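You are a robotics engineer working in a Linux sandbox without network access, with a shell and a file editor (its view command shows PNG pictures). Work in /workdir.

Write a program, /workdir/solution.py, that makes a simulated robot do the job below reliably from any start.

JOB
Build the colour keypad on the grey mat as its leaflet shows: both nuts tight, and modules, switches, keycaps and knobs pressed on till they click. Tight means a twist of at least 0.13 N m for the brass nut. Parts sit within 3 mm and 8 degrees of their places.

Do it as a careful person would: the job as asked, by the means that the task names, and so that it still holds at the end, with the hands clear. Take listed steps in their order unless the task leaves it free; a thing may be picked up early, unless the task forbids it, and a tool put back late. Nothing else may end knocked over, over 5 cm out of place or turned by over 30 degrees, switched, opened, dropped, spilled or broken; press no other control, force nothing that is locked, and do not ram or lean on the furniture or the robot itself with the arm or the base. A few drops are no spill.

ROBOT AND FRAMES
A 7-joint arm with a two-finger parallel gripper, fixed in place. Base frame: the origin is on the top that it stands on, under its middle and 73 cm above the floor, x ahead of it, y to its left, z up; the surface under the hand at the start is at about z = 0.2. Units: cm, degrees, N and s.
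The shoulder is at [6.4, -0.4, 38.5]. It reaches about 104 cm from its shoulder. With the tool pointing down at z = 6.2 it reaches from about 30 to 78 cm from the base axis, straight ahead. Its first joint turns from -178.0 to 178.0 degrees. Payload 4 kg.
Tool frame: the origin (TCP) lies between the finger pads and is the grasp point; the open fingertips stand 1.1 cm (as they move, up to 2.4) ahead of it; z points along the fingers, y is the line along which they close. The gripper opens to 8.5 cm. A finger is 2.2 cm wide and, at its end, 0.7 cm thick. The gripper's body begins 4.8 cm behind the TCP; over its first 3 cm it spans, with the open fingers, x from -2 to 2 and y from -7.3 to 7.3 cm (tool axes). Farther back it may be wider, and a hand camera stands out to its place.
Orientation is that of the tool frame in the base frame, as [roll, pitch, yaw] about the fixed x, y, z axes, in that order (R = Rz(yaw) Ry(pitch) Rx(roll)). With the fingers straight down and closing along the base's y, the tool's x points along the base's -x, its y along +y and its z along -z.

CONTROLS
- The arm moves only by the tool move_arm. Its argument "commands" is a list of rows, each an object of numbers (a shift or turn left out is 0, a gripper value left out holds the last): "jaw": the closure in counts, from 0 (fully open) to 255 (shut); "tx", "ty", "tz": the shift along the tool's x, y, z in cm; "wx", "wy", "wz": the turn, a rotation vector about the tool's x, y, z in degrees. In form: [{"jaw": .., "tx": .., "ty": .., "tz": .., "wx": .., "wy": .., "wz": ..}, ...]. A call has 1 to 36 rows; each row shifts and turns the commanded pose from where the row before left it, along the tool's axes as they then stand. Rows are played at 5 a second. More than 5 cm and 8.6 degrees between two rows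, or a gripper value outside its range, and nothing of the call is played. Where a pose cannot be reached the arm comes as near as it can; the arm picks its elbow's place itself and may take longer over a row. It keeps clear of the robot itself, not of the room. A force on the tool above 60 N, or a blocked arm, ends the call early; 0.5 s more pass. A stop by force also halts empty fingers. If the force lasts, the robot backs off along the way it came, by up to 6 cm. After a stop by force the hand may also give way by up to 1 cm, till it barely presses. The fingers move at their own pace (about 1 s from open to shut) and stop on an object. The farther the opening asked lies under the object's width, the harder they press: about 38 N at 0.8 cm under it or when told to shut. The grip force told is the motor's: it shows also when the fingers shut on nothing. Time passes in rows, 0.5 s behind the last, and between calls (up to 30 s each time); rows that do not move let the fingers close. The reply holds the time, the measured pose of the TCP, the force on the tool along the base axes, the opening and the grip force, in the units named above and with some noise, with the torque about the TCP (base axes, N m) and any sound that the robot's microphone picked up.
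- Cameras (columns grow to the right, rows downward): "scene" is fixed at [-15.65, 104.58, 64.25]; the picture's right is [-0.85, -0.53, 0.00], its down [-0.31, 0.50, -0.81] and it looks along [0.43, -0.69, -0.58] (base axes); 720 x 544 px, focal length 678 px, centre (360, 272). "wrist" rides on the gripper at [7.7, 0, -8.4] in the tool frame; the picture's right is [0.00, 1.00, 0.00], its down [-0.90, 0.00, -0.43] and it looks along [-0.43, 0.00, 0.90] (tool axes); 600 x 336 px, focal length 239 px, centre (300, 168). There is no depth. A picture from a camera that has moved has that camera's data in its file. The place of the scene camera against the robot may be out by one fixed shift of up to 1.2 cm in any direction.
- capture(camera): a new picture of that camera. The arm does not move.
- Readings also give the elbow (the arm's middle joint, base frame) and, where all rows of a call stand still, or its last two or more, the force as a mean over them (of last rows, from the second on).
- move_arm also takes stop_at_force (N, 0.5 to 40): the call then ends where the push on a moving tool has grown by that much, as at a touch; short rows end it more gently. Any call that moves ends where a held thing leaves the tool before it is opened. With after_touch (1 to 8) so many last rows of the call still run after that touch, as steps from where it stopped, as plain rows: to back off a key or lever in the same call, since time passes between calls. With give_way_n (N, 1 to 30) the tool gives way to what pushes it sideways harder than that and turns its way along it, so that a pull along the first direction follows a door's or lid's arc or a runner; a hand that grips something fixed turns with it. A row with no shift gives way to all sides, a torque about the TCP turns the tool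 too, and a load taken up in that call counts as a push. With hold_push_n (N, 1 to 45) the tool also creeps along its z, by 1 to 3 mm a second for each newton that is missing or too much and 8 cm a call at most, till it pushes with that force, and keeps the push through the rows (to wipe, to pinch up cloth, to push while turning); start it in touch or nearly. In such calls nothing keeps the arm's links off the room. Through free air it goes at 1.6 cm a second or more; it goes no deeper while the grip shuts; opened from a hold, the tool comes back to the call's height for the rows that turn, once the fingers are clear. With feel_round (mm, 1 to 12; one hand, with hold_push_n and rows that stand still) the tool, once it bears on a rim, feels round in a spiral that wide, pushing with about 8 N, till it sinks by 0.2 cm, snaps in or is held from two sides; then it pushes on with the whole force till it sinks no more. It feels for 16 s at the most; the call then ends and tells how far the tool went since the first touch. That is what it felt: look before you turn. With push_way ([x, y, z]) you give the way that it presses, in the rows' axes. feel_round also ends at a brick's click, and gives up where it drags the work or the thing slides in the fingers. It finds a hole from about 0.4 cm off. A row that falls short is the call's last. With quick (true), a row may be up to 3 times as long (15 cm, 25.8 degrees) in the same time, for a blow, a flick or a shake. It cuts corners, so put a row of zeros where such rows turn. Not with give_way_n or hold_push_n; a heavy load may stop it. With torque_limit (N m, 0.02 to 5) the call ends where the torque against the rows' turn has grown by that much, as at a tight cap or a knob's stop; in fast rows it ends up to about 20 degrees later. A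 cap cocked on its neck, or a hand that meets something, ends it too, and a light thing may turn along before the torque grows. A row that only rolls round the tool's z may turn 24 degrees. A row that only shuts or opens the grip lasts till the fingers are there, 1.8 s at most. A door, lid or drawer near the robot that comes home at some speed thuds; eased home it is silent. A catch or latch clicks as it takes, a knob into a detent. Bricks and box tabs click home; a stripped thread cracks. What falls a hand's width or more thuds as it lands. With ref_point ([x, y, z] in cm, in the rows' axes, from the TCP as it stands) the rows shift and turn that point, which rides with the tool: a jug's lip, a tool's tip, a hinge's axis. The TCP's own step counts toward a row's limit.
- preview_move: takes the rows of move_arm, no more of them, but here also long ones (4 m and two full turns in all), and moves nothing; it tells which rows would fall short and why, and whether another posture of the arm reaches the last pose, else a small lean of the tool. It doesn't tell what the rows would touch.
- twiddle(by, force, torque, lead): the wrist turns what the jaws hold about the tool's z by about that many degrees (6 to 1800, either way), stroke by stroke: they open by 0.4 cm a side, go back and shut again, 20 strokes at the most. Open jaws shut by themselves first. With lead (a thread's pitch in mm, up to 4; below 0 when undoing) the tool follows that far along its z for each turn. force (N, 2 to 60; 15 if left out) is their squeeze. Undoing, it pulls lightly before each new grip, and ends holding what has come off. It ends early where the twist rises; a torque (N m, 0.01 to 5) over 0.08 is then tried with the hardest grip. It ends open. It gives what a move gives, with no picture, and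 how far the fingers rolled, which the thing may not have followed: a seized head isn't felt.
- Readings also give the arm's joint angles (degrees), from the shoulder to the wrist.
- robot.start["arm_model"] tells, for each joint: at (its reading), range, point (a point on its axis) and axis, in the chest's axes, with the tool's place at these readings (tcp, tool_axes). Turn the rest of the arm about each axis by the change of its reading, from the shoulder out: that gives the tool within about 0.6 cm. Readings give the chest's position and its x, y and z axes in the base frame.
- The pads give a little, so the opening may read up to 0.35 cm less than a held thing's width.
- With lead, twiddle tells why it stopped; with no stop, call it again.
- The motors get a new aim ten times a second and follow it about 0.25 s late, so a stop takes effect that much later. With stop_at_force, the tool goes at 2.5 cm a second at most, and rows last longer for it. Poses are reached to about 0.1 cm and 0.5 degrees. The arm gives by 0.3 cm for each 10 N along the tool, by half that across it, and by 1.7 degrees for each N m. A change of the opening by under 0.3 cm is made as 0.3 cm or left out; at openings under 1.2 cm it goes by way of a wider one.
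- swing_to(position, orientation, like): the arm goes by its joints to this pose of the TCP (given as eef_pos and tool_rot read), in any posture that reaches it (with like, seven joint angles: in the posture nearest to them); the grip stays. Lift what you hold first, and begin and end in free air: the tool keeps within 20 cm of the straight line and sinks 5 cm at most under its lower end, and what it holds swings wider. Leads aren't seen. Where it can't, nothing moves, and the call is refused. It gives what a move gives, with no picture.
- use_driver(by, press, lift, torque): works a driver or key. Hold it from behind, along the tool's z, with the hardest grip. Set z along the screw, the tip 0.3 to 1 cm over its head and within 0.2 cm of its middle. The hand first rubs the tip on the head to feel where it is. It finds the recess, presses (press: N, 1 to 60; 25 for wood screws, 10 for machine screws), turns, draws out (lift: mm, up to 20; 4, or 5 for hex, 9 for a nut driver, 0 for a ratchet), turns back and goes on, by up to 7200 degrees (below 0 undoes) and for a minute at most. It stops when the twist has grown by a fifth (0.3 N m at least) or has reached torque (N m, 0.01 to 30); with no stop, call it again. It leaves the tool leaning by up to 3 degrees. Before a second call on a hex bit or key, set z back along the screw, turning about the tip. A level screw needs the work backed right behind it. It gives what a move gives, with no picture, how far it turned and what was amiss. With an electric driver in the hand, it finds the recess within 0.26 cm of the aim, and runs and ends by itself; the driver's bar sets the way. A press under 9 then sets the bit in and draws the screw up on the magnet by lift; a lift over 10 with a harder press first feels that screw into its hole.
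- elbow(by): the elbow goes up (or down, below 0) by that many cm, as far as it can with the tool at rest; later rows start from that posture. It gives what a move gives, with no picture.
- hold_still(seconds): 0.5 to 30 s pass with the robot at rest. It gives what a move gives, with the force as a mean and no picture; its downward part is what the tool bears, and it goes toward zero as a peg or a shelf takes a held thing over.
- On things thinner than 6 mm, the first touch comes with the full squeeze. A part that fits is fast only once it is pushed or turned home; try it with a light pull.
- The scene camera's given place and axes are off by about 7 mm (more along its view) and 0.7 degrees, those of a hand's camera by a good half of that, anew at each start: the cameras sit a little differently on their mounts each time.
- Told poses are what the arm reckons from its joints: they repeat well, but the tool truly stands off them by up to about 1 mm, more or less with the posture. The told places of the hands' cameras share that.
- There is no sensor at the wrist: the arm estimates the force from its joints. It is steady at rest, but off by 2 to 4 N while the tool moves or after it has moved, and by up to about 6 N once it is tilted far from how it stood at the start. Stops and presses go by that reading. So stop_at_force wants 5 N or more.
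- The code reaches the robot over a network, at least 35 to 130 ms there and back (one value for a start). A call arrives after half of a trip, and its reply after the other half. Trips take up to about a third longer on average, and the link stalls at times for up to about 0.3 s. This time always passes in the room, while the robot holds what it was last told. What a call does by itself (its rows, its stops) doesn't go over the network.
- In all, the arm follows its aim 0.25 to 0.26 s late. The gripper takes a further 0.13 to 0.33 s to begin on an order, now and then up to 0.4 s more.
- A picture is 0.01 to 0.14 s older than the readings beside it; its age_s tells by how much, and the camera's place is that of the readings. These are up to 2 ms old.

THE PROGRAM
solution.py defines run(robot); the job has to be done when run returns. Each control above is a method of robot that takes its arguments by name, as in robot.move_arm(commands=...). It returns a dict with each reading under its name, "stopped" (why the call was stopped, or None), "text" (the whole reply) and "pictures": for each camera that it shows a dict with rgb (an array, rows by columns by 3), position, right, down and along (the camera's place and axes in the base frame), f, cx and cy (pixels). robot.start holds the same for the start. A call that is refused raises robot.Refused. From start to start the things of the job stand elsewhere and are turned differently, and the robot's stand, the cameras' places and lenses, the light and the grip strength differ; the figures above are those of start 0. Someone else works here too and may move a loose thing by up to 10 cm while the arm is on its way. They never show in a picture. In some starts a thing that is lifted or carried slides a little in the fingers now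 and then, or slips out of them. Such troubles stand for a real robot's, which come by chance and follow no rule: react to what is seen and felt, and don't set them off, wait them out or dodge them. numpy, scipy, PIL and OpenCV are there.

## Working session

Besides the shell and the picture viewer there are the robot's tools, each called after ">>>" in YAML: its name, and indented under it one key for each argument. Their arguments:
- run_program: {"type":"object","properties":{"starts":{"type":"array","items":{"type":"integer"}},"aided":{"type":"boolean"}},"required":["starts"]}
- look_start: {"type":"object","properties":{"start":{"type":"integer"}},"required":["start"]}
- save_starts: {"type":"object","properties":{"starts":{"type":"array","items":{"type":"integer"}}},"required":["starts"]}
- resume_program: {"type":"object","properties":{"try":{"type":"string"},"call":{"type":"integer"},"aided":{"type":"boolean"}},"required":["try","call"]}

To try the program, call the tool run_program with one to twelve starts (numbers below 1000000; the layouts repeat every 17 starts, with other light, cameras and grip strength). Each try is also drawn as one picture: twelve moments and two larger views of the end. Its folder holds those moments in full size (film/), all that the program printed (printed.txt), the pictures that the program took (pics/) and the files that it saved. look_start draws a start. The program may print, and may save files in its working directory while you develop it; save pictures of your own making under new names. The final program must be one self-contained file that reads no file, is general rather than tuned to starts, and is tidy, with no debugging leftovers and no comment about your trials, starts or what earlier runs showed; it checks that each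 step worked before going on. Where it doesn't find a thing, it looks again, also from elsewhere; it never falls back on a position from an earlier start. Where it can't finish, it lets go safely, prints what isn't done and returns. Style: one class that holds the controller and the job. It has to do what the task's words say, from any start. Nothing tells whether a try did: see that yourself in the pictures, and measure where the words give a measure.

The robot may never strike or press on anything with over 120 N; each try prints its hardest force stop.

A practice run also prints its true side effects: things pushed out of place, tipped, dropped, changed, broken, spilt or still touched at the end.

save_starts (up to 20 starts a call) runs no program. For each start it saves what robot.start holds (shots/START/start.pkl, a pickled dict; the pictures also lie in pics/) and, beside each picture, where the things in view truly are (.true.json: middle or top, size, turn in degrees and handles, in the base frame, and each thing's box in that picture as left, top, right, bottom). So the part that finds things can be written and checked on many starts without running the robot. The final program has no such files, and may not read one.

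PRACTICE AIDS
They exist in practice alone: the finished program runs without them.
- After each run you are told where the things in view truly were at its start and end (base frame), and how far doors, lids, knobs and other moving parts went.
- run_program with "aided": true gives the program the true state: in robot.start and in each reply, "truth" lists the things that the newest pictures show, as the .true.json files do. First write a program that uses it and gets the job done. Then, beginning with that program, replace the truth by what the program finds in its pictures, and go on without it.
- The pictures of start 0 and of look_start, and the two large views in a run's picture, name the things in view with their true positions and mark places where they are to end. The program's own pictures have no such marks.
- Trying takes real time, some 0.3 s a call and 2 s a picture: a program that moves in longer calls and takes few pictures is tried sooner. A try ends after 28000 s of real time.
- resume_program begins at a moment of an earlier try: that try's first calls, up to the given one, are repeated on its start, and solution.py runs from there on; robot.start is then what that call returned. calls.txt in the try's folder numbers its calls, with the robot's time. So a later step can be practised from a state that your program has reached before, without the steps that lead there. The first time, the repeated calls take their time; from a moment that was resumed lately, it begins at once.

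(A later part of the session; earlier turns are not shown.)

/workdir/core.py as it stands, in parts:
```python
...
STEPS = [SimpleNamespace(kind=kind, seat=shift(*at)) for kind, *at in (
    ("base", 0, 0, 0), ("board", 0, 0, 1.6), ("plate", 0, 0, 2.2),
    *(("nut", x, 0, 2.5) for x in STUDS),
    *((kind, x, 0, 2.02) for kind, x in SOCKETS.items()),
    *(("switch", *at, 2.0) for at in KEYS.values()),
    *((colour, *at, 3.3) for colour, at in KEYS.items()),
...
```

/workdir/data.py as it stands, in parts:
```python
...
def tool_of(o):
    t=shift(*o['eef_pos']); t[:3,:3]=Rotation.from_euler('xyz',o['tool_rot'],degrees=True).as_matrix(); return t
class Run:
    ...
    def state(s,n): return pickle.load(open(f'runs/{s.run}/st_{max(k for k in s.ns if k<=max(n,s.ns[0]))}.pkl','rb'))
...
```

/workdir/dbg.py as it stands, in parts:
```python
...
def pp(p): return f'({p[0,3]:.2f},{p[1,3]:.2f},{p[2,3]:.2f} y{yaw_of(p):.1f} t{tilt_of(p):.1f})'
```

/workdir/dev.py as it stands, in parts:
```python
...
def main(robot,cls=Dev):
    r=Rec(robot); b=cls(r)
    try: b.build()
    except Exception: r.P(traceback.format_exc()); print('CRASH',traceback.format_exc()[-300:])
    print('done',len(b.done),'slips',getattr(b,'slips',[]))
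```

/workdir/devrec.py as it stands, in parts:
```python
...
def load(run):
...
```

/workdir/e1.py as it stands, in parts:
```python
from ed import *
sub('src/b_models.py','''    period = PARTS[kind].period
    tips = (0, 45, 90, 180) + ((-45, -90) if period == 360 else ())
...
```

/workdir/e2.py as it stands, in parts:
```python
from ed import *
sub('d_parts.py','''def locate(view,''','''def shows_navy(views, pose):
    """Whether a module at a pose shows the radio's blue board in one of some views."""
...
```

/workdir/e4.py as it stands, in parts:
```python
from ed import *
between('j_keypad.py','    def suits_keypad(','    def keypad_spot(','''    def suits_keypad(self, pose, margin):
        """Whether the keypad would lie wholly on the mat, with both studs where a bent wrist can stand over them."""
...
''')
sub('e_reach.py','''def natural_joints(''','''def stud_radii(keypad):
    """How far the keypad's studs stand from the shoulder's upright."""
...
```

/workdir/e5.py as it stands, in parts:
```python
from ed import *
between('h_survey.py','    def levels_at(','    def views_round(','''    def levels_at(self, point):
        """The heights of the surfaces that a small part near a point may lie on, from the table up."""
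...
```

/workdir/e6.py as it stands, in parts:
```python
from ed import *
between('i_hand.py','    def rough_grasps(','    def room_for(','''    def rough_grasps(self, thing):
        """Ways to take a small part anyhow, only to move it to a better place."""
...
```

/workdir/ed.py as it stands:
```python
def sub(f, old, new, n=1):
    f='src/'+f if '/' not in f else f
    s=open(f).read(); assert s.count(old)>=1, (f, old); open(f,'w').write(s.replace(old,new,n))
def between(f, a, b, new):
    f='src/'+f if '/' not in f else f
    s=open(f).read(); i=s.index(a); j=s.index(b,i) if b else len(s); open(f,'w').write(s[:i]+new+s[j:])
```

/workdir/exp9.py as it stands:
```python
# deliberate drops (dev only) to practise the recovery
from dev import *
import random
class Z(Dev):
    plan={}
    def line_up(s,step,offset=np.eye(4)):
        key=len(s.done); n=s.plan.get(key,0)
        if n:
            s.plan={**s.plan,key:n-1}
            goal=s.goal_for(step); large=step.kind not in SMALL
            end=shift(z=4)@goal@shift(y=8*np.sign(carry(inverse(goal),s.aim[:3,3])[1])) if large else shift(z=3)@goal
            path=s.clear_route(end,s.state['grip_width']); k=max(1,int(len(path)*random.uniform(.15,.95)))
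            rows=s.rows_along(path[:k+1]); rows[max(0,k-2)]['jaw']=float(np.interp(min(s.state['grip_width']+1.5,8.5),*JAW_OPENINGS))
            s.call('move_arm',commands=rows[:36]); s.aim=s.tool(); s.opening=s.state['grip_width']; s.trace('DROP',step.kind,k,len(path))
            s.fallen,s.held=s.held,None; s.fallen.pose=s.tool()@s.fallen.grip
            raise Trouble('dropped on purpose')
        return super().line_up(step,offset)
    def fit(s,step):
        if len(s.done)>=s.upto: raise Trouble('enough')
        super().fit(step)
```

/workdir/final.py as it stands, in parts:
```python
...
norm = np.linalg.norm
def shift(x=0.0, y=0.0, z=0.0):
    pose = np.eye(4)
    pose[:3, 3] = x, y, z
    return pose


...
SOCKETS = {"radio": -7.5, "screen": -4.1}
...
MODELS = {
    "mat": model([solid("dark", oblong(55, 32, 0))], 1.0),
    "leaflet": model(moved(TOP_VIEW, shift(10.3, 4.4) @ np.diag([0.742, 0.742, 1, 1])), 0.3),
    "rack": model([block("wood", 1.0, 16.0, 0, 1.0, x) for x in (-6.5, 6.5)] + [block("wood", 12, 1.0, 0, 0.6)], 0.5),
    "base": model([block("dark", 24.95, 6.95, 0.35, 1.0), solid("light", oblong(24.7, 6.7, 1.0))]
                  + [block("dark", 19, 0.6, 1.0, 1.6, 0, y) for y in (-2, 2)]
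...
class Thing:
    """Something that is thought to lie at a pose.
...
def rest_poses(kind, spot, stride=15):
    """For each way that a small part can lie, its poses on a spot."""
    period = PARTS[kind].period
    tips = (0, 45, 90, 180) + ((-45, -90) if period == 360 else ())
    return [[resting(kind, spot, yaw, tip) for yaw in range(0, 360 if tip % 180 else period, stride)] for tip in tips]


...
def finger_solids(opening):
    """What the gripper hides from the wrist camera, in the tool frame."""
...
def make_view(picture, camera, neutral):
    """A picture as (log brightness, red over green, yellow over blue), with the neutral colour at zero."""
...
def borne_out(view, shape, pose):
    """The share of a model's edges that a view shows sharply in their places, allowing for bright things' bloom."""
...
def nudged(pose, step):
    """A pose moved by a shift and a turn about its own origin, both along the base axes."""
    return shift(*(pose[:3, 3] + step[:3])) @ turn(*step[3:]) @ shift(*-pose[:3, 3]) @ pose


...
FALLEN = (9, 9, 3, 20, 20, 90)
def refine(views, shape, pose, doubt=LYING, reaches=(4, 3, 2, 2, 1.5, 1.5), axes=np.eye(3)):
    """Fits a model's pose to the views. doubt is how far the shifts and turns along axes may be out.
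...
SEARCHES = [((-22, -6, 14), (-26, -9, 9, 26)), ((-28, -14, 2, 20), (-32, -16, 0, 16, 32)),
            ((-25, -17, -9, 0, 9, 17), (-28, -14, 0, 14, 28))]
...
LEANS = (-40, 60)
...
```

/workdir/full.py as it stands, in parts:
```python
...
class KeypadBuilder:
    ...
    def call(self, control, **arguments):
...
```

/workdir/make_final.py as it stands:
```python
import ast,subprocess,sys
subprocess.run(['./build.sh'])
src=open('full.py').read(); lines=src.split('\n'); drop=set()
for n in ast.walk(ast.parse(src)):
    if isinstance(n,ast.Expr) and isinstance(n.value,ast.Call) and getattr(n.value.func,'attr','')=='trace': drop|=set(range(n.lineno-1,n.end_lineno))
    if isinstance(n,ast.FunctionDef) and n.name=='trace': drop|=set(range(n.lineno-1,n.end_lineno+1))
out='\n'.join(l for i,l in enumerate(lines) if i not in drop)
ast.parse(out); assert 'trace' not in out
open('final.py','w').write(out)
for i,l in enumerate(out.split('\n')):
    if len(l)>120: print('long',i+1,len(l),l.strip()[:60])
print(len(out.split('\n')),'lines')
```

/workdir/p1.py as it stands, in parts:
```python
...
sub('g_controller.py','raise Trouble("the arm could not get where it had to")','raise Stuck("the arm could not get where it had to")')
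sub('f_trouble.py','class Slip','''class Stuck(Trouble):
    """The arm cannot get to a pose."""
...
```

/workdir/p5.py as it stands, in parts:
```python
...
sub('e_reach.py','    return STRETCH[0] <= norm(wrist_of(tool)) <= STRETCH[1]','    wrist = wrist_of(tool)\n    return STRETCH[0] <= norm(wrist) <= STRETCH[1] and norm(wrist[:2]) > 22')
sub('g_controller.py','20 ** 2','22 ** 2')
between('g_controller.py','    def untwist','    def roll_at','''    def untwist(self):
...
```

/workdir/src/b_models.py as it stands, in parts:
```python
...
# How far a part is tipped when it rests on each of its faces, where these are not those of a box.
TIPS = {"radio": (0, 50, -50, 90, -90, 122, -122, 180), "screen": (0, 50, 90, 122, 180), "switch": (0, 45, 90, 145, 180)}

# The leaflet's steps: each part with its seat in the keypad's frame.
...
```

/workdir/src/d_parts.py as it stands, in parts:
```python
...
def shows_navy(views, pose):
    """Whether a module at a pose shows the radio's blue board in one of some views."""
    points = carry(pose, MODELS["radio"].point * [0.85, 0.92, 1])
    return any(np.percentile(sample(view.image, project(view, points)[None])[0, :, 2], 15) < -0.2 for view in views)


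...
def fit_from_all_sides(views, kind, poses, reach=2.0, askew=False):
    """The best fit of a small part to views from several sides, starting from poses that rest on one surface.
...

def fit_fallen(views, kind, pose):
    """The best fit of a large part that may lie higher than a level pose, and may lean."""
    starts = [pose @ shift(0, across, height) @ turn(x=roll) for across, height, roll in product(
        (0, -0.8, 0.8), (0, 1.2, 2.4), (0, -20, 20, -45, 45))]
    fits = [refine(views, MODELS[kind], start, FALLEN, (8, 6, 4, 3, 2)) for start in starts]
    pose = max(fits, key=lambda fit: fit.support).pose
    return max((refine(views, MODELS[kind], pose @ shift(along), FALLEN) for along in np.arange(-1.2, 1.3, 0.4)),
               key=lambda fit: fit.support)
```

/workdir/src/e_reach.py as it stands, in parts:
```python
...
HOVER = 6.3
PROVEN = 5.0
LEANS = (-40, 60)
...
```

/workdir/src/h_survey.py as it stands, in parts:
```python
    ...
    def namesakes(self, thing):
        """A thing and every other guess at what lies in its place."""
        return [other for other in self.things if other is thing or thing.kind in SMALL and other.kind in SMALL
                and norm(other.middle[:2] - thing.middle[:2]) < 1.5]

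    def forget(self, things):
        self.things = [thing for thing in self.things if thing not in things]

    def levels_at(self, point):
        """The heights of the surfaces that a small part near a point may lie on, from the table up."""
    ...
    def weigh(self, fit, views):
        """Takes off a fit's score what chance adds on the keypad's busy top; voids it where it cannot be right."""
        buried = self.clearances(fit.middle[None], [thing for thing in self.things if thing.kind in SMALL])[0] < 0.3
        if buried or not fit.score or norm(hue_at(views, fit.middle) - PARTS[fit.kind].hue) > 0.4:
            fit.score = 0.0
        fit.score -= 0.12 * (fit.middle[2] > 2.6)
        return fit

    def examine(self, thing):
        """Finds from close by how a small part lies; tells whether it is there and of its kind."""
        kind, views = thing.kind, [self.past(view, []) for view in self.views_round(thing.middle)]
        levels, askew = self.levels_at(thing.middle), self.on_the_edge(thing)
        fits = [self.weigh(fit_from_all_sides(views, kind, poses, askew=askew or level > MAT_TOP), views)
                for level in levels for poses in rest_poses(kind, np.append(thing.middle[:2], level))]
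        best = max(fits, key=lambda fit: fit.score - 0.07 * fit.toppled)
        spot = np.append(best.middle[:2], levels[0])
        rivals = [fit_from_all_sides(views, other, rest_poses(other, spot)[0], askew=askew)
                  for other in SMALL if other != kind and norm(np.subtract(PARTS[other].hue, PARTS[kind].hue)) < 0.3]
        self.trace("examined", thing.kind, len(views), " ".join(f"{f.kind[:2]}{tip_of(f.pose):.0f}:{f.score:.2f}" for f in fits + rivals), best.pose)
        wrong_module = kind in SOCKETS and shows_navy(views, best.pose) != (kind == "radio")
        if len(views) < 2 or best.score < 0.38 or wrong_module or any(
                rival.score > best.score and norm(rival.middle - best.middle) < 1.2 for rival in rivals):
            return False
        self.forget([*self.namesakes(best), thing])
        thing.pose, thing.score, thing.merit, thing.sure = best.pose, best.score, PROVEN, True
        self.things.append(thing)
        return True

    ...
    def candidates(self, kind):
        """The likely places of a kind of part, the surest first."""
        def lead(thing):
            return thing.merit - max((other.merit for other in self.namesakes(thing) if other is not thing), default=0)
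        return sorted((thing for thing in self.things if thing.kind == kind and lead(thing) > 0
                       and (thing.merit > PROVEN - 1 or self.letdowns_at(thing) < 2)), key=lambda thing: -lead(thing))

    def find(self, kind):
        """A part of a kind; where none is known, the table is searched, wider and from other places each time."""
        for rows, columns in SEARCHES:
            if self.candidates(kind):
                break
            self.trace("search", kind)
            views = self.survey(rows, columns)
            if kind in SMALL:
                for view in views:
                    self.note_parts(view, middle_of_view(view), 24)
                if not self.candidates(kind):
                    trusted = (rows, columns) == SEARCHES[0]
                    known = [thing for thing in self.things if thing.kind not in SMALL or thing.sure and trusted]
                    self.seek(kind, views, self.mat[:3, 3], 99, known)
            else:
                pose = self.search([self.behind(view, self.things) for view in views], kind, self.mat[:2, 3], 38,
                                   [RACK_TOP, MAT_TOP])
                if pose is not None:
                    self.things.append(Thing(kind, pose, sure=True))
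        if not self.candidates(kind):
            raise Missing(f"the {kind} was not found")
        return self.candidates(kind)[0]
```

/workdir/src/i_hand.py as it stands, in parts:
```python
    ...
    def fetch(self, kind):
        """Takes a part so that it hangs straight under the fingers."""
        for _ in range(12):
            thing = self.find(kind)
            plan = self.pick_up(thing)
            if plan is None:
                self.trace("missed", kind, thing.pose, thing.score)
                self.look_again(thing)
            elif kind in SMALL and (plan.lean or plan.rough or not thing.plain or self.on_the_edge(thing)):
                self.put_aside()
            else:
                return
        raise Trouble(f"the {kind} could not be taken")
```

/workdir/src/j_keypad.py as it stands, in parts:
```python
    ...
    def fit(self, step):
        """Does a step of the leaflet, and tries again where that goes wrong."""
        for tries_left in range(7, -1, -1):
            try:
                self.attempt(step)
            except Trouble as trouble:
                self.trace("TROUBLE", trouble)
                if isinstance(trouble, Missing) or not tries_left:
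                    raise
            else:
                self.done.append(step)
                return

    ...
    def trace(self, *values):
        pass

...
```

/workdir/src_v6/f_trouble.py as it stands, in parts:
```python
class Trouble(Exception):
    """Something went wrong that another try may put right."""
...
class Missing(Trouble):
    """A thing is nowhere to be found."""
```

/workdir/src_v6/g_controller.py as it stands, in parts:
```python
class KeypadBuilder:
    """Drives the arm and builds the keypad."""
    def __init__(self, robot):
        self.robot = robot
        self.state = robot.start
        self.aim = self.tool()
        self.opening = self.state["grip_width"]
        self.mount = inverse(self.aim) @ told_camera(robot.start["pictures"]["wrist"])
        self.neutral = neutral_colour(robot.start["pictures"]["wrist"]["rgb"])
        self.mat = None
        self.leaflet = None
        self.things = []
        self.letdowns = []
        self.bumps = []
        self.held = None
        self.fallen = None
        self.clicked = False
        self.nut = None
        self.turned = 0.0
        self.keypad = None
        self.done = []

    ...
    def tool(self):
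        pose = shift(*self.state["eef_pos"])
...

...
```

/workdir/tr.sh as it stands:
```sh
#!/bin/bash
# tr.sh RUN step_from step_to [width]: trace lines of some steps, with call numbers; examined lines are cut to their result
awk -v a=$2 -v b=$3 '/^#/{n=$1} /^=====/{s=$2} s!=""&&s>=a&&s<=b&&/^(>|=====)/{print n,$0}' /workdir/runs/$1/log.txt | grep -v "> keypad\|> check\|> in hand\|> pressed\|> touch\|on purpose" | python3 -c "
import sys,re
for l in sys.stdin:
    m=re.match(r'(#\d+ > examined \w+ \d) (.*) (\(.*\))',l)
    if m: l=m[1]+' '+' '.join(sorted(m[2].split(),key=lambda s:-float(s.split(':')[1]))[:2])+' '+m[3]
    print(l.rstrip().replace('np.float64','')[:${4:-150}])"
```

```bash
cd /workdir && sed -i 's/random.uniform(.15,.95)/random.uniform(*s.span)/; s/    plan={}/    plan={}; span=(.15,.95)/' exp9.py && cat > solution.py <<'E'
import sys; sys.path.insert(0,'/workdir')
def run(robot):
    import dev, exp9
    class Y(exp9.Z):
        short=True; upto=99; span=(.7,1.0)
        plan={4:1,5:1,6:1,9:1,12:1,13:1,15:1,18:1,19:1,20:1}
    dev.main(robot,Y)
E
```

```text
(no output)
```

>>> run_program:
  starts: [68,69,76,78]
  aided: true

```text
start 68: the program ran to its end; ended at 22149 s after 11538 calls; force stops 0; side effects: none; picture: runs/033_start68/film.png
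truly, at the start (base frame, cm): keypad base middle [22.8, 43.5, 1.9], turned -86.0 degrees; keypad board middle [32.1, 43.0, 2.4], turned -90.0 degrees; switch plate middle [41.4, 43.0, 1.4], turned -90.0 degrees; brass nut middle [33.7, 58.4, 0.9], turned -5.0 degrees; brass nut middle [15.2, 56.5, 0.9], turned -28.0 degrees; radio module middle [32.6, 71.2, 0.8], turned -76.0 degrees; screen module middle [18.3, 68.9, 0.9], turned -59.0 degrees; key switch middle [29.8, 66.0, 1.1], turned -73.0 degrees; key switch middle [23.8, 59.8, 1.1], turned 129.0 degrees; key switch middle [36.3, 63.1, 1.1], turned 24.0 degrees; key switch middle [28.8, 60.0, 1.1], turned 24.0 degrees; key switch middle [43.1, 65.5, 1.1], turned -143.0 degrees; key switch middle [25.7, 64.1, 1.1], turned 80.0 degrees; red keycap middle [40.2, 20.3, 0.8], turned 18.0 degrees; green keycap middle [36.8, 25.2, 0.8], turned -101.0 degrees; blue keycap middle [16.5, 20.0, 0.8], turned -89.0 degrees
truly, at the end (base frame, cm): keypad base middle [22.7, 43.6, 1.9], turned -86.0 degrees; keypad board middle [22.8, 43.6, 3.0], turned -86.0 degrees; switch plate middle [22.8, 43.6, 2.6], turned -86.0 degrees; brass nut middle [22.0, 54.3, 3.8], turned -160.0 degrees; brass nut middle [23.5, 32.8, 3.8], turned -162.0 degrees; radio module middle [22.2, 51.1, 2.9], turned -85.0 degrees; screen module middle [22.1, 47.7, 3.6], turned -107.0 degrees; key switch middle [21.2, 44.3, 3.1], turned -86.0 degrees; key switch middle [24.3, 44.5, 3.2], turned -177.0 degrees; key switch middle [24.7, 38.9, 3.1], turned 94.0 degrees; key switch middle [21.4, 41.5, 3.1], turned -85.0 degrees; key switch middle [22.5, 43.2, 3.5], turned 149.0 degrees; red keycap middle [24.3, 44.5, 4.2], turned 2.0 degrees;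 green keycap middle [24.5, 41.7, 4.1], turned -86.0 degrees; blue keycap middle [24.7, 38.9, 4.1], turned 94.0 degrees; yellow keycap middle [12.3, 43.3, 0.6], turned 100.0 degrees
SKIP 6 screen the screen was not found
SKIP 12 switch the switch was not found
SKIP 19 knob the knob could not be taken
done 21 slips ['nut', 'radio', 'screen', 'switch', 'switch', 'red', 'blue', 'purple', 'knob', 'knob']

start 69: the program ran to its end; ended at 2444 s after 1183 calls; force stops 0; side effects: none; picture: runs/033_start69/film.png
truly, at the start (base frame, cm): keypad base middle [21.1, -47.0, 1.9], turned -90.0 degrees; keypad board middle [34.7, -52.6, 2.4], turned -87.0 degrees; switch plate middle [41.4, -47.0, 1.4], turned -90.0 degrees; brass nut middle [26.9, -26.0, 0.9], turned -35.0 degrees; brass nut middle [30.5, -32.1, 0.9], turned 99.0 degrees; radio module middle [40.4, -26.0, 0.9], turned 146.0 degrees; screen module middle [34.9, -22.1, 0.9], turned -37.0 degrees; key switch middle [25.5, -31.7, 1.1], turned 2.0 degrees; key switch middle [27.6, -36.8, 1.1], turned -152.0 degrees; key switch middle [35.5, -35.1, 1.1], turned 33.0 degrees; key switch middle [42.3, -19.6, 1.1], turned 126.0 degrees; key switch middle [42.0, -31.3, 1.1], turned 5.0 degrees; key switch middle [14.6, -38.9, 1.0], turned 177.0 degrees; red keycap middle [42.9, -69.8, 0.8], turned 175.0 degrees; green keycap middle [32.4, -68.6, 0.8], turned -147.0 degrees; blue keycap middle [42.9, -63.2, 0.8], turned -59.0 degrees
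truly, at the end (base frame, cm): keypad base middle [21.1, -47.0, 1.9], turned -90.0 degrees; keypad board middle [21.1, -47.0, 3.0], turned -90.0 degrees; switch plate middle [21.1, -47.0, 2.6], turned -90.0 degrees; brass nut middle [21.1, -57.8, 3.8], turned 105.0 degrees; brass nut middle [21.0, -36.2, 3.8], turned -108.0 degrees; radio module middle [21.1, -39.5, 2.9], turned -90.0 degrees; screen module middle [21.1, -42.9, 2.9], turned -90.0 degrees; key switch middle [22.7, -49.0, 3.1], turned 1.0 degrees; key switch middle [22.7, -51.8, 3.1], turned 90.0 degrees; key switch middle [22.7, -46.2, 3.1], turned 1.0 degrees; key switch middle [19.6, -51.8, 3.1], turned -180.0 degrees; key switch middle [19.6, -46.2, 3.1], turned 1.0 degrees; key switch middle [19.6, -49.0, 3.1], turned -180.0 degrees; red keycap middle [22.7, -46.2, 4.1], turned -179.0 degrees; green keycap middle [22.7, -49.0, 4.1], turned -179.0 degrees; blue keycap middle [22.7, -51.8, 4.1], turned 91.0 degrees
/workdir/full.py:1707: RuntimeWarning: invalid value encountered in arcsin
  if tool[2, 2] < 0 and LEANS[0] - 1 < np.degrees(np.arcsin(tool[2, 0])) < LEANS[1] + 1:
done 21 slips ['plate', 'nut', 'radio', 'screen', 'switch', 'switch', 'red', 'blue', 'purple', 'knob', 'knob']

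start 76: the program ran to its end; ended at 2440 s after 1275 calls; force stops 0; side effects: none; picture: runs/033_start76/film.png
truly, at the start (base frame, cm): keypad base middle [17.4, -42.2, 1.9], turned 132.0 degrees; keypad board middle [11.1, -49.9, 2.4], turned 137.0 degrees; switch plate middle [7.3, -58.9, 1.4], turned 137.0 degrees; brass nut middle [23.0, -62.4, 0.9], turned 137.0 degrees; brass nut middle [36.2, -53.6, 0.9], turned -14.0 degrees; radio module middle [32.3, -64.3, 0.9], turned 79.0 degrees; screen module middle [26.9, -55.4, 0.9], turned 146.0 degrees; key switch middle [18.4, -72.8, 1.1], turned -156.0 degrees; key switch middle [18.0, -68.5, 1.1], turned 41.0 degrees; key switch middle [29.4, -60.6, 1.1], turned -93.0 degrees; key switch middle [24.6, -66.8, 1.1], turned 13.0 degrees; key switch middle [29.1, -68.5, 1.1], turned 169.0 degrees; key switch middle [24.9, -74.2, 1.1], turned 83.0 degrees; red keycap middle [-4.1, -23.9, 0.6], turned 120.0 degrees; green keycap middle [-8.5, -40.6, 0.8], turned 63.0 degrees; blue keycap middle [1.2, -38.9, 0.8], turned -41.0 degrees
truly, at the end (base frame, cm): keypad base middle [17.4, -42.3, 1.9], turned 132.0 degrees; keypad board middle [17.3, -42.2, 3.0], turned 132.0 degrees; switch plate middle [17.4, -42.2, 2.6], turned 132.0 degrees; brass nut middle [24.6, -50.3, 3.8], turned -20.0 degrees; brass nut middle [10.1, -34.2, 3.8], turned -155.0 degrees; radio module middle [26.9, -52.2, 1.4], turned 68.0 degrees; screen module middle [20.0, -45.3, 2.9], turned -48.0 degrees; key switch middle [15.3, -37.6, 3.1], turned -138.0 degrees; key switch middle [13.0, -39.7, 3.1], turned 42.0 degrees; key switch middle [16.7, -43.9, 3.1], turned -49.0 degrees; key switch middle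 [14.9, -41.8, 3.1], turned 42.0 degrees; key switch middle [19.1, -41.8, 3.1], turned -138.0 degrees; key switch middle [17.2, -39.7, 3.1], turned 132.0 degrees; red keycap middle [16.7, -43.9, 4.1], turned 42.0 degrees; green keycap middle [14.9, -41.8, 4.1], turned 132.0 degrees; blue keycap middle [13.0, -39.7, 4.1], turned -138.0 degrees
SKIP 5 radio the radio was not found
done 21 slips ['nut', 'radio', 'screen', 'switch', 'switch', 'red', 'blue', 'purple', 'knob', 'knob']

start 78: the program ran to its end; ended at 4207 s after 2037 calls; force stops 0; side effects: none; picture: runs/033_start78/film.png
truly, at the start (base frame, cm): keypad base middle [21.1, 43.0, 1.9], turned -90.0 degrees; keypad board middle [39.3, 18.1, 1.4], turned 102.0 degrees; switch plate middle [41.4, 43.0, 1.4], turned -90.0 degrees; brass nut middle [32.5, 44.7, 0.9], turned 122.0 degrees; brass nut middle [14.8, 65.6, 0.8], turned 49.0 degrees; radio module middle [20.3, 61.6, 0.9], turned 24.0 degrees; screen module middle [25.1, 61.4, 0.9], turned -26.0 degrees; key switch middle [35.4, 64.0, 1.1], turned 174.0 degrees; key switch middle [32.8, 59.4, 1.1], turned 64.0 degrees; key switch middle [21.5, 66.5, 1.1], turned 111.0 degrees; key switch middle [28.2, 68.2, 1.1], turned -37.0 degrees; key switch middle [38.3, 68.0, 1.1], turned -11.0 degrees; key switch middle [37.3, 57.7, 1.1], turned 79.0 degrees; red keycap middle [19.9, 16.8, 0.8], turned -136.0 degrees; green keycap middle [27.0, 47.6, 0.8], turned 93.0 degrees; blue keycap middle [33.1, 54.3, 0.8], turned 113.0 degrees
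truly, at the end (base frame, cm): keypad base middle [21.1, 43.0, 1.9], turned -90.0 degrees; keypad board middle [21.1, 43.0, 3.0], turned -90.0 degrees; switch plate middle [21.1, 43.0, 2.6], turned -90.0 degrees; brass nut middle [21.1, 53.8, 3.8], turned -17.0 degrees; brass nut middle [21.0, 32.2, 3.8], turned -136.0 degrees; radio module middle [21.7, 50.5, 3.5], turned -91.0 degrees; screen module middle [23.2, 52.3, 3.8], turned 97.0 degrees; key switch middle [22.6, 40.9, 3.1], turned 180.0 degrees; key switch middle [19.5, 38.2, 3.1], turned 0.0 degrees; key switch middle [22.6, 38.1, 3.1], turned 90.0 degrees; key switch middle [19.5, 43.8, 3.1], turned 0.0 degrees; key switch middle [19.5, 41.0, 3.1], turned 0.0 degrees; key switch middle [22.6, 43.7, 3.1], turned 90.0 degrees; red keycap middle [22.6, 43.7, 4.1], turned 90.0 degrees; green keycap middle [22.6, 40.9, 4.1], turned 179.0 degrees; blue keycap middle [22.6, 38.1, 4.1], turned 0.0 degrees
SKIP 5 radio the radio was not found
SKIP 6 screen the screen was not found
done 21 slips ['nut', 'radio', 'screen', 'switch', 'switch', 'red', 'red', 'blue', 'purple', 'knob', 'knob']
```

```bash
cd /workdir; for r in 68 69 76 78; do tail -3 runs/033_start$r/log.txt | grep -o " r[0-9]*$" | tail -1; done; ./tr.sh 033_start76 5 5 150 2>/dev/null | head -16; echo; ./tr.sh 033_start78 5 6 150 2>/dev/null| grep -v "examined\|suspects" | head -20;  ./tr.sh 033_start78 5 5 150 2>/dev/null| head -12; echo; ./tr.sh 033_start68 6 6 150 2>/dev/null | head -12
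```

```text
 r22860
 r2605
 r3104
 r5202
#153 ===== 5 radio call 153
#158 > grasp radio (32.34,-64.29,0.20 y79.1 t0.0) 0.62 0.82 0 False 1.24
#163 > DROP radio 8 9
#173 > suspects radio 0.30@27,-52 0.30@27,-52
#180 > examined radio 3 ra-47:0.30 ra-90:0.29 (27.10,-51.77,0.20 y60.6 t0.0)
#180 > truth [([27.0, -51.9, 1.5], 70.0, 35, [-0.1, 3.1])]
#180 > search radio
#208 > suspects radio 0.28@43,-60 0.27@28,-52
#214 > examined radio 3 ra-180:0.25 ra44:0.23 (42.94,-60.19,-0.00 y-45.2 t0.0)
#221 > examined radio 3 ra-50:0.30 ra49:0.29 (26.68,-51.57,0.20 y61.7 t0.0)
#221 > search radio
#261 > suspects radio 0.45@27,-56 0.36@27,-55 0.30@28,-55 0.27@2,-39 0.31@35,-67 0.31@-17,-42
#267 > examined radio 3 ra-127:0.36 ra127:0.35 (26.34,-55.49,1.51 y146.9 t127.3)
#276 > examined radio 3 ra180:0.26 ra130:0.21 (0.67,-39.59,1.44 y138.3 t180.0)
#283 > examined radio 3 ra-43:0.24 ra56:0.23 (34.98,-66.64,0.31 y-44.7 t43.0)
#290 > examined radio 3 ra57:0.25 ra-88:0.22 (-17.77,-43.55,0.62 y45.2 t57.1)

#176 ===== 5 radio call 176
#182 > grasp radio (20.28,61.60,0.20 y23.7 t0.0) 0.58 0.88 0 False 1.16
#187 > DROP radio 15 17
#228 > truth [([21.5, 50.5, 3.5], -96.0, 37, [2.2, 4.9])]
#228 > search radio
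#284 > search radio
#354 > search radio
#453 > TROUBLE the radio was not found
#453 ===== 6 screen call 453
#458 > grasp screen (25.13,61.32,0.20 y154.5 t0.0) 0.84 4.38 0 False 2.34
#463 > DROP screen 8 11
#488 > truth [([22.3, 52.2, 4.3], 69.0, 122, [2.5, 6.0])]
#496 > missed screen (17.15,44.99,1.80 y-0.0 t0.0) 0.46
#539 > search screen
#576 > missed screen (16.54,29.13,0.20 y0.8 t0.0) 0.48
#629 > search screen
#689 > search screen
#765 > search screen
#870 > missed screen (39.35,36.52,2.46 y-89.5 t116.5) 0.39
#901 > search screen
#176 ===== 5 radio call 176
#182 > grasp radio (20.28,61.60,0.20 y23.7 t0.0) 0.58 0.88 0 False 1.16
#187 > DROP radio 15 17
#197 > suspects radio 0.41@21,51 0.37@21,50 0.28@22,50 0.26@21,51 0.25@20,50 0.31@25,72 0.31@31,72 0.25@17,36 0.26@17,35 0.31@17,71
#204 > examined radio 3 ra0:0.36 ra44:0.34 (21.46,50.21,2.70 y-104.6 t0.0)
#212 > examined radio 3 ra119:0.26 ra0:0.22 (24.45,72.84,-0.00 y-89.8 t0.0)
#218 > examined radio 3 ra180:0.27 ra122:0.25 (32.14,72.88,1.24 y90.2 t180.0)
#228 > examined radio 3 ra-180:0.30 ra0:0.26 (17.11,33.26,1.80 y179.2 t0.0)
#228 > truth [([21.5, 50.5, 3.5], -96.0, 37, [2.2, 4.9])]
#228 > search radio
#252 > suspects radio 0.37@18,46 0.36@18,47 0.37@18,48 0.37@18,53 0.36@18,51 0.33@18,42 0.32@25,60 0.26@18,39 0.27@18,51 0.26@18,33 0.39@21,51 0.26@18
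#260 > examined radio 3 ra-180:0.20 ra-92:0.19 (19.50,48.32,2.70 y-2.1 t0.0)

#307 ===== 6 screen call 307
#317 > examined screen 3 sc0:0.66 sc-180:0.50 (18.43,68.90,0.20 y120.5 t0.0)
#320 > grasp screen (18.44,68.97,0.20 y120.6 t0.0) 0.66 5.00 0 False 1.61
#324 > set down screen (18.12,62.98,0.20 y80.0 t0.0) 0.10
#338 > examined screen 3 sc-0:0.64 sc41:0.52 (18.13,62.92,0.20 y79.4 t0.0)
#341 > grasp screen (18.11,62.94,0.20 y79.5 t0.0) 0.64 5.00 0 False 1.98
#347 > DROP screen 5 6
#356 > suspects screen 0.36@23,48 0.36@22,48 0.31@23,48 0.29@23,48 0.27@25,51 0.27@23,50 0.33@15,61 0.27@23,50 0.26@25,46 0.28@26,40 0.26@20,34
#362 > examined screen 3 sc54:0.34 wh-0:0.31 (22.52,47.04,3.06 y94.2 t53.6)
#370 > examined screen 3 sc0:0.28 wh0:0.25 (26.60,50.42,0.20 y4.0 t0.0)
#378 > examined screen 3 sc121:0.33 wh-0:0.33 (22.12,48.53,3.99 y-79.2 t120.7)
#386 > examined screen 3 sc125:0.31 sc91:0.28 (14.91,59.94,1.52 y0.0 t124.6)
```

```bash
cd /workdir
cp -r src src_v7; cat > e7.py <<'E'
from ed import *
sub('i_hand.py','''            if tool[2, 2] < 0 and LEANS[0] - 1 < np.degrees(np.arcsin(tool[2, 0])) < LEANS[1] + 1:''',
'''            if LEANS[0] - 1 < np.degrees(np.arctan2(tool[2, 0], -tool[2, 2])) < LEANS[1] + 1:''')
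sub('i_hand.py','''        raise Trouble(f"the {kind} could not be taken")''','''        raise Missing(f"the {kind} could not be taken")''')
sub('f_trouble.py','''"""A thing is nowhere to be found."""''','''"""A thing is nowhere to be found, or cannot be had."""''')
between('h_survey.py','''        for rows, columns in SEARCHES:
            if self.candidates(kind):''','''            self.trace("search", kind)''','''        while not self.candidates(kind):
            if not self.searches:
                raise Missing(f"the {kind} was not found")
            rows, columns = self.searches.pop(0)
''')
sub('h_survey.py','''        if not self.candidates(kind):
            raise Missing(f"the {kind} was not found")
        return self.candidates(kind)[0]''','''        return self.candidates(kind)[0]''')
sub('g_controller.py','''        self.letdowns = []
''','''        self.searches = SEARCHES.copy()
        self.letdowns = []
''')
sub('j_keypad.py','''        for tries_left in range(7, -1, -1):
''','''        self.searches = [SEARCHES[0], *SEARCHES]
        for tries_left in range(7, -1, -1):
''')
sub('j_keypad.py','''[SEARCHES[0], *SEARCHES]''','''[*SEARCHES, SEARCHES[0]]''')
sub('d_parts.py','''def fit_fallen(''','''def fit_leaning(views, fit):
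    """The best fit of a small part that may lean any way, starting from the fit of one that rests on a face."""
    shape, fits = MODELS[fit.kind], []
    for rise, about_x, about_y in product((0, 0.6), (0, -30, 30), (0, -25, 25)):
        start = nudged(shift(*fit.middle), np.r_[0, 0, rise, fit.pose[:3, :2] @ [about_x, about_y]])
        pose = refine(views, shape, start @ shift(*-fit.middle) @ fit.pose, FALLEN, (6, 4, 3, 2, 2, 1.5)).pose
        fits.append(Thing(fit.kind, pose, np.mean([borne_out(view, shape, pose) for view in views])))
    return max(fits, key=lambda other: other.score)


def fit_fallen(''')
E
python3 e7.py; ./build.sh; cat > t20.py <<'E'
from data import *
import sys,glob
def grab(run,ns):
    L=[]; fh=open(f'runs/{run}/rec.pkl','rb')
    while len(L)<=max(ns): L.append(pickle.load(fh))
    for n in ns:
        k=max(k for k in (int(f.split('_')[-1][:-4]) for f in glob.glob(f'runs/{run}/st_*.pkl')) if k<=n)
        b=KeypadBuilder.__new__(KeypadBuilder); vars(b).update(pickle.load(open(f'runs/{run}/st_{k}.pkl','rb'))); b.keypad=next(t for t in b.things if t.kind=='base'); V=[]
        for i in [i for i in range(n+1) if L[i][0]=='capture'][-3:]:
            o=next(L[j][2] for j in range(i,-1,-1) if 'eef_pos' in L[j][2]); t=tool_of(o); p=dict(L[i][2]['pictures']['wrist']); p['rgb']=cv2.imdecode(p['png'],1)
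            v=make_view(p,t@b.mount,b.neutral); v.tool=t; v.blockers=[(t,finger_solids(o['grip_width']))]; v.truth=L[i][2].get('truth'); V.append(v)
        b.state=o
        yield n,b,V
C={0:[('033_start76',{180:('radio',(27,-52)),267:('radio',(26.3,-55.5)),214:('radio',(42.9,-60.2))}),('033_start78',{204:('radio',(21.5,50.2)),260:('radio',(19.5,48.3)),228:('radio',(17.1,33.3))})],
   1:[('033_start68',{362:('screen',(22.5,47.5)),370:('screen',(25.5,50.4)),386:('screen',(14.9,60))}),('032_start73',{1012:('switch',(44.5,-22)),1156:('switch',(44.3,-22.7)),1079:('switch',(31.2,-27))})]}
if __name__=='__main__':
  for run,D in C[int(sys.argv[1])]:
    for n,b,V in grab(run,sorted(D)):
        kind,p=D[n]; p=np.array([*p,1.]); t0=time.time()
        fits=[b.weigh(fit_from_all_sides(V,kind,P,askew=l>.2),V) for l in b.levels_at(p) for P in rest_poses(kind,np.append(p[:2],l))]
        fits.sort(key=lambda f:-f.score); t1=time.time()
        free=[b.weigh(fit_leaning(V,f),V) for f in fits[:3]]; g=max(free,key=lambda f:f.score)
        T=[(t['centre'],t['yaw'],t['tilt']) for t in V[0].truth or [] if kind in t['name'] and norm(np.array(t['centre'][:2])-p[:2])<2 and max(t['size'])<5]
        print(run,n,kind,f'{fits[0].score:.2f} ->',[round(float(f.score),2) for f in free],g.middle,pp(g.pose),kind in SOCKETS and shows_navy(V,g.pose),T,f'{t1-t0:.0f}s {time.time()-t1:.0f}s',flush=True)
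E
export OMP_NUM_THREADS=1; (timeout 200 python3 t20.py 0 > o0 2>&1 & timeout 200 python3 t20.py 1 > o1 2>&1; wait); cat o0 o1
```

```text
033_start76 180 radio 0.30 -> [0.42, 0.31, 0.36] [ 27.14 -51.73   1.48] (26.90,-51.45,0.98 y74.8 t36.7) True [([27.0, -51.9, 1.5], 70.0, 35)] 8s 2s
033_start76 214 radio 0.25 -> [0.34, 0.27, 0.27] [ 44.46 -60.02   0.45] (44.54,-59.92,1.06 y44.7 t168.3) True [] 8s 2s
033_start76 267 radio 0.36 -> [0.44, 0.48, 0.44] [ 26.91 -55.45   1.04] (26.99,-55.52,1.65 y146.7 t170.6) False [] 8s 2s
033_start78 204 radio 0.36 -> [0.37, 0.36, 0.25] [21.56 50.42  3.43] (21.69,50.64,2.86 y-101.8 t23.8) True [([21.5, 50.5, 3.5], -96.0, 37)] 15s 2s
033_start78 228 radio 0.17 -> [0.17, 0.15, 0.17] [17.56 33.31  3.33] (18.06,33.30,3.69 y179.4 t126.3) False [] 20s 2s
033_start78 260 radio 0.42 -> [0.42, 0.42, 0.31] [21.55 50.45  3.48] (21.70,50.76,2.96 y-101.3 t33.5) True [] 18s 2s
033_start68 362 screen 0.35 -> [0.35, 0.33, 0.32] [22.49 47.51  3.53] (22.50,46.96,3.18 y94.7 t57.7) False [([22.1, 47.6, 3.6], -104.0, 68)] 7s 2s
033_start68 370 screen 0.28 -> [0.39, 0.3, 0.0] [26.62 50.8   1.25] (26.84,50.81,0.64 y3.9 t20.5) False [] 7s 2s
033_start68 386 screen 0.27 -> [0.35, 0.27, 0.28] [15.97 61.37  0.44] (16.11,61.37,1.07 y-0.0 t168.0) False [] 4s 2s
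032_start73 1012 switch 0.25 -> [0.36, 0.23, 0.22] [ 45.05 -21.76   3.35] (44.29,-21.81,3.65 y0.9 t111.5) False [] 4s 1s
032_start73 1079 switch 0.17 -> [0.18, 0.15, 0.15] [ 30.27 -26.68   3.74] (30.34,-27.50,3.68 y95.0 t85.9) False [] 3s 1s
032_start73 1156 switch 0.30 -> [0.3, 0.22, 0.23] [ 44.85 -22.72   3.64] (44.34,-22.78,4.29 y2.2 t142.2) False [] 3s 1s
```

```bash
cd /workdir && cat > e8.py <<'E'
from ed import *
sub('h_survey.py','''        best = max(fits, key=lambda fit: fit.score - 0.07 * fit.toppled)
''','''        best = max(fits, key=lambda fit: fit.score - 0.07 * fit.toppled)
        if 0.25 < best.score < CONVINCING:
            best = self.weigh(fit_leaning(views, max(fits, key=lambda fit: fit.score)), views)
            best.score -= 0.03
''')
sub('h_survey.py','best.score < 0.38 or wrong_module','best.score < CONVINCING or wrong_module')
sub('e_reach.py','PROVEN = 5.0','CONVINCING, PROVEN = 0.38, 5.0')
E
python3 e8.py; ./build.sh; cat > solution.py <<'E'
import sys; sys.path.insert(0,'/workdir')
def run(robot):
    import dev, pickle, time, traceback
    from dev import Rec, Dev, STEPS, Trouble, shift
    r=Rec(robot); b=Dev.__new__(Dev); vars(b).update(pickle.load(open('/workdir/runs/033_start76/st_153.pkl','rb')))
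    b.robot=r; b.state=robot.start; b.aim=b.tool(); b.opening=b.state['grip_width']; b.keypad=next(t for t in b.things if t.kind=='base')
    b.fallen=b.candidates('radio')[0]; b.forget(b.namesakes(b.fallen)); b.fallen.pose=shift(*b.aim[:2,3],5)
    t0=time.time(); call=b.call
    def timed(*a,**k):
        if time.time()-t0>400: raise SystemExit
        call(*a,**k)
    b.call=timed
    try: b.fit(STEPS[5])
    except SystemExit: print('time up')
    print(len(b.done))
E
```

```text
(no output)
```

>>> resume_program:
  try: "033_start76"
  call: 163
  aided: true

```text
start 76: the program crashed; ended at 295 s after 0 calls; force stops 0; side effects: none; picture: runs/034_start76/film.png
truly, at the start (base frame, cm): keypad base middle [17.4, -42.2, 1.9], turned 132.0 degrees; keypad board middle [11.1, -49.9, 2.4], turned 137.0 degrees; switch plate middle [7.3, -58.9, 1.4], turned 137.0 degrees; brass nut middle [23.0, -62.4, 0.9], turned 137.0 degrees; brass nut middle [36.2, -53.6, 0.9], turned -14.0 degrees; radio module middle [32.3, -64.3, 0.9], turned 79.0 degrees; screen module middle [26.9, -55.4, 0.9], turned 146.0 degrees; key switch middle [18.4, -72.8, 1.1], turned -156.0 degrees; key switch middle [18.0, -68.5, 1.1], turned 41.0 degrees; key switch middle [29.4, -60.6, 1.1], turned -93.0 degrees; key switch middle [24.6, -66.8, 1.1], turned 13.0 degrees; key switch middle [29.1, -68.5, 1.1], turned 169.0 degrees; key switch middle [24.9, -74.2, 1.1], turned 83.0 degrees; red keycap middle [-4.1, -23.9, 0.6], turned 120.0 degrees; green keycap middle [-8.5, -40.6, 0.8], turned 63.0 degrees; blue keycap middle [1.2, -38.9, 0.8], turned -41.0 degrees
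truly, at the end (base frame, cm): keypad base middle [17.4, -42.2, 1.9], turned 132.0 degrees; keypad board middle [17.4, -42.3, 3.0], turned 132.0 degrees; switch plate middle [17.4, -42.3, 2.6], turned 132.0 degrees; brass nut middle [24.6, -50.3, 3.8], turned -20.0 degrees; brass nut middle [10.1, -34.2, 3.8], turned -155.0 degrees; radio module middle [27.0, -51.9, 1.5], turned 70.0 degrees; screen module middle [26.9, -55.4, 0.9], turned 146.0 degrees; key switch middle [18.4, -72.8, 1.1], turned -156.0 degrees; key switch middle [18.0, -68.5, 1.1], turned 41.0 degrees; key switch middle [29.4, -60.6, 1.1], turned -93.0 degrees; key switch middle [24.6, -66.8, 1.1], turned 13.0 degrees; key switch middle [29.1, -68.5, 1.1], turned 169.0 degrees; key switch middle [24.9, -74.2, 1.1], turned 83.0 degrees; red keycap middle [-4.1, -23.9, 0.6], turned 120.0 degrees; green keycap middle [-8.5, -40.6, 0.8], turned 63.0 degrees; blue keycap middle [1.2, -38.9, 0.8], turned -41.0 degrees
Traceback (most recent call last):
  File "solution.py", line 13, in run
    try: b.fit(STEPS[5])
         ~~~~~^^^^^^^^^^
  File "/workdir/dev.py", line 13, in fit
    pickle.dump({k:v for k,v in vars(s).items() if k not in('robot','state')},open(f'st_{s.robot.n}.pkl','wb'))
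    ~~~~~~~~~~~^^^^^^^^^^^^^^^^^^^^^^^^^^^^^^^^^^^^^^^^^^^^^^^^^^^^^^^^^^^^^^^^^^^^^^^^^^^^^^^^^^^^^^^^^^^^^^^^
AttributeError: Can't get local object 'run.<locals>.timed'
```

```bash
cd /workdir; d=$(ls -d runs/034*); grep '^>' $d/log.txt | python3 -c "
import sys,re
for l in sys.stdin:
    m=re.match(r'(> examined \w+ \d) (.*) (\(.*\))',l)
    if m: l=m[1]+' '+' '.join(sorted(m[2].split(),key=lambda s:-float(s.split(':')[1]))[:2])+' '+m[3]
    print(l.rstrip()[:160])" | head -40
```

```text
(no output)
```

```bash
cd /workdir && sed -i 's/try: b.fit(STEPS\[5\])/try: dev.KeypadBuilder.fit(b,STEPS[5])/' solution.py && sed -i 's/>400/>300/' solution.py
```

```text
(no output)
```

>>> resume_program:
  try: "033_start76"
  call: 163
  aided: true

```text
start 76: the program ran to its end; ended at 504 s after 65 calls; force stops 0; side effects: none; picture: runs/035_start76/film.png
truly, at the start (base frame, cm): keypad base middle [17.4, -42.2, 1.9], turned 132.0 degrees; keypad board middle [11.1, -49.9, 2.4], turned 137.0 degrees; switch plate middle [7.3, -58.9, 1.4], turned 137.0 degrees; brass nut middle [23.0, -62.4, 0.9], turned 137.0 degrees; brass nut middle [36.2, -53.6, 0.9], turned -14.0 degrees; radio module middle [32.3, -64.3, 0.9], turned 79.0 degrees; screen module middle [26.9, -55.4, 0.9], turned 146.0 degrees; key switch middle [18.4, -72.8, 1.1], turned -156.0 degrees; key switch middle [18.0, -68.5, 1.1], turned 41.0 degrees; key switch middle [29.4, -60.6, 1.1], turned -93.0 degrees; key switch middle [24.6, -66.8, 1.1], turned 13.0 degrees; key switch middle [29.1, -68.5, 1.1], turned 169.0 degrees; key switch middle [24.9, -74.2, 1.1], turned 83.0 degrees; red keycap middle [-4.1, -23.9, 0.6], turned 120.0 degrees; green keycap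 middle [-8.5, -40.6, 0.8], turned 63.0 degrees; blue keycap middle [1.2, -38.9, 0.8], turned -41.0 degrees
truly, at the end (base frame, cm): keypad base middle [17.4, -42.2, 1.9], turned 132.0 degrees; keypad board middle [17.4, -42.3, 3.0], turned 132.0 degrees; switch plate middle [17.4, -42.3, 2.6], turned 132.0 degrees; brass nut middle [24.6, -50.3, 3.8], turned -20.0 degrees; brass nut middle [10.1, -34.2, 3.8], turned -155.0 degrees; radio module middle [27.0, -51.9, 1.5], turned 70.0 degrees; screen module middle [26.9, -55.4, 0.9], turned 146.0 degrees; key switch middle [18.4, -72.8, 1.1], turned -156.0 degrees; key switch middle [18.0, -68.5, 1.1], turned 41.0 degrees; key switch middle [29.4, -60.6, 1.1], turned -93.0 degrees; key switch middle [24.6, -66.8, 1.1], turned 13.0 degrees; key switch middle [29.1, -68.5, 1.1], turned 169.0 degrees; key switch middle [24.9, -74.2, 1.1], turned 83.0 degrees; red keycap middle [-4.1, -23.9, 0.6], turned 120.0 degrees; green keycap middle [-8.5, -40.6, 0.8], turned 63.0 degrees; blue keycap middle [1.2, -38.9, 0.8], turned -41.0 degrees
time up
5
```

```bash
cd /workdir; d=$(ls -d runs/035*); grep '^>' $d/log.txt | python3 -c "
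import sys,re
for l in sys.stdin:
    m=re.match(r'(> examined \w+ \d) (.*) (\(.*\))',l)
    if m: l=m[1]+' '+' '.join(sorted(m[2].split(),key=lambda s:-float(s.split(':')[1]))[:2])+' '+m[3]
    print(l.rstrip()[:160])" | head -40
```

```text
> suspects radio 0.29@27,-52 0.29@27,-52 0.26@22,-48
> examined radio 3 ra-49:0.30 ra-91:0.28 (26.88,-51.44,1.05 y75.4 t38.5)
> examined radio 3 ra56:0.25 ra-47:0.24 (21.84,-46.13,2.70 y-136.1 t0.0)
> truth [([27.0, -51.9, 1.5], 70.0, 35, [-0.1, 3.1])]
> search radio
> examined radio 3 ra47:0.32 ra-49:0.30 (27.17,-51.05,0.58 y-120.6 t43.8)
> missed radio (27.18,-51.85,0.20 y59.9 t0.0) 0.44
> suspects radio 0.35@23,-47 0.32@22,-45 0.55@27,-52 0.29@22,-48 0.26@23,-48
```

```bash
cd /workdir && cat > e9.py <<'E'
from ed import *
sub('h_survey.py','''            best.score -= 0.03
''','''            best.score -= 0.05 * (kind != "radio")
''')
sub('h_survey.py','''        """Finds from close by how a small part lies; tells whether it is there and of its kind."""
''','''        """Finds from close by how a small part lies; tells whether it is there and of its kind.

        A leaning pose has to fit better than one that rests on a face, unless the radio's blue vouches for it.
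        """
''')
sub('b_models.py','''TIPS = {"radio": (0, 50, -50, 90, -90, 122, -122, 180), "screen": (0, 50, 90, 122, 180), "switch": (0, 45, 90, 145, 180)}''',
'''TIPS = {"radio": (0, 50, -50, 90, -90, 122, -122, 180), "screen": (0, 50, 90, 122, 180),
        "switch": (0, 45, 90, 145, 180)}''')
E
python3 e9.py && python3 make_final.py && python3 -c "import final" && cp final.py solution.py && cp final.py final_v2.py && grep -n "trace\|open(\|pickle\|truth" solution.py; grep -n "def examine" -A 28 solution.py; grep -n "def find(self" -A 22 solution.py
```

```text
2037 lines
1370:    def examine(self, thing):
1371-        """Finds from close by how a small part lies; tells whether it is there and of its kind.
1372-
1373-        A leaning pose has to fit better than one that rests on a face, unless the radio's blue vouches for it.
1374-        """
1375-        kind, views = thing.kind, [self.past(view, []) for view in self.views_round(thing.middle)]
1376-        levels, askew = self.levels_at(thing.middle), self.on_the_edge(thing)
1377-        fits = [self.weigh(fit_from_all_sides(views, kind, poses, askew=askew or level > MAT_TOP), views)
1378-                for level in levels for poses in rest_poses(kind, np.append(thing.middle[:2], level))]
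1379-        best = max(fits, key=lambda fit: fit.score - 0.07 * fit.toppled)
1380-        if 0.25 < best.score < CONVINCING:
1381-            best = self.weigh(fit_leaning(views, max(fits, key=lambda fit: fit.score)), views)
1382-            best.score -= 0.05 * (kind != "radio")
1383-        spot = np.append(best.middle[:2], levels[0])
1384-        rivals = [fit_from_all_sides(views, other, rest_poses(other, spot)[0], askew=askew)
1385-                  for other in SMALL if other != kind and norm(np.subtract(PARTS[other].hue, PARTS[kind].hue)) < 0.3]
1386-        wrong_module = kind in SOCKETS and shows_navy(views, best.pose) != (kind == "radio")
1387-        if len(views) < 2 or best.score < CONVINCING or wrong_module or any(
1388-                rival.score > best.score and norm(rival.middle - best.middle) < 1.2 for rival in rivals):
1389-            return False
1390-        self.forget([*self.namesakes(best), thing])
1391-        thing.pose, thing.score, thing.merit, thing.sure = best.pose, best.score, PROVEN, True
1392-        self.things.append(thing)
1393-        return True
1394-
1395-    def letdowns_at(self, thing):
1396-        """How often such a part has been expected in vain at a thing's place."""
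1397-        return sum(kind == thing.kind and norm(place[:2] - thing.middle[:2]) < 1.5 for kind, place in self.letdowns)
1398-
1488:    def find(self, kind):
1489-        """A part of a kind; where none is known, the table is searched, wider and from other places each time."""
1490-        while not self.candidates(kind):
1491-            if not self.searches:
1492-                raise Missing(f"the {kind} was not found")
1493-            rows, columns = self.searches.pop(0)
1494-            views = self.survey(rows, columns)
1495-            if kind in SMALL:
1496-                for view in views:
1497-                    self.note_parts(view, middle_of_view(view), 24)
1498-                if not self.candidates(kind):
1499-                    trusted = (rows, columns) == SEARCHES[0]
1500-                    known = [thing for thing in self.things if thing.kind not in SMALL or thing.sure and trusted]
1501-                    self.seek(kind, views, self.mat[:3, 3], 99, known)
1502-            else:
1503-                pose = self.search([self.behind(view, self.things) for view in views], kind, self.mat[:2, 3], 38,
1504-                                   [RACK_TOP, MAT_TOP])
1505-                if pose is not None:
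1506-                    self.things.append(Thing(kind, pose, sure=True))
1507-        return self.candidates(kind)[0]
1508-
1509-    # ---- picking up and putting down
1510-
```

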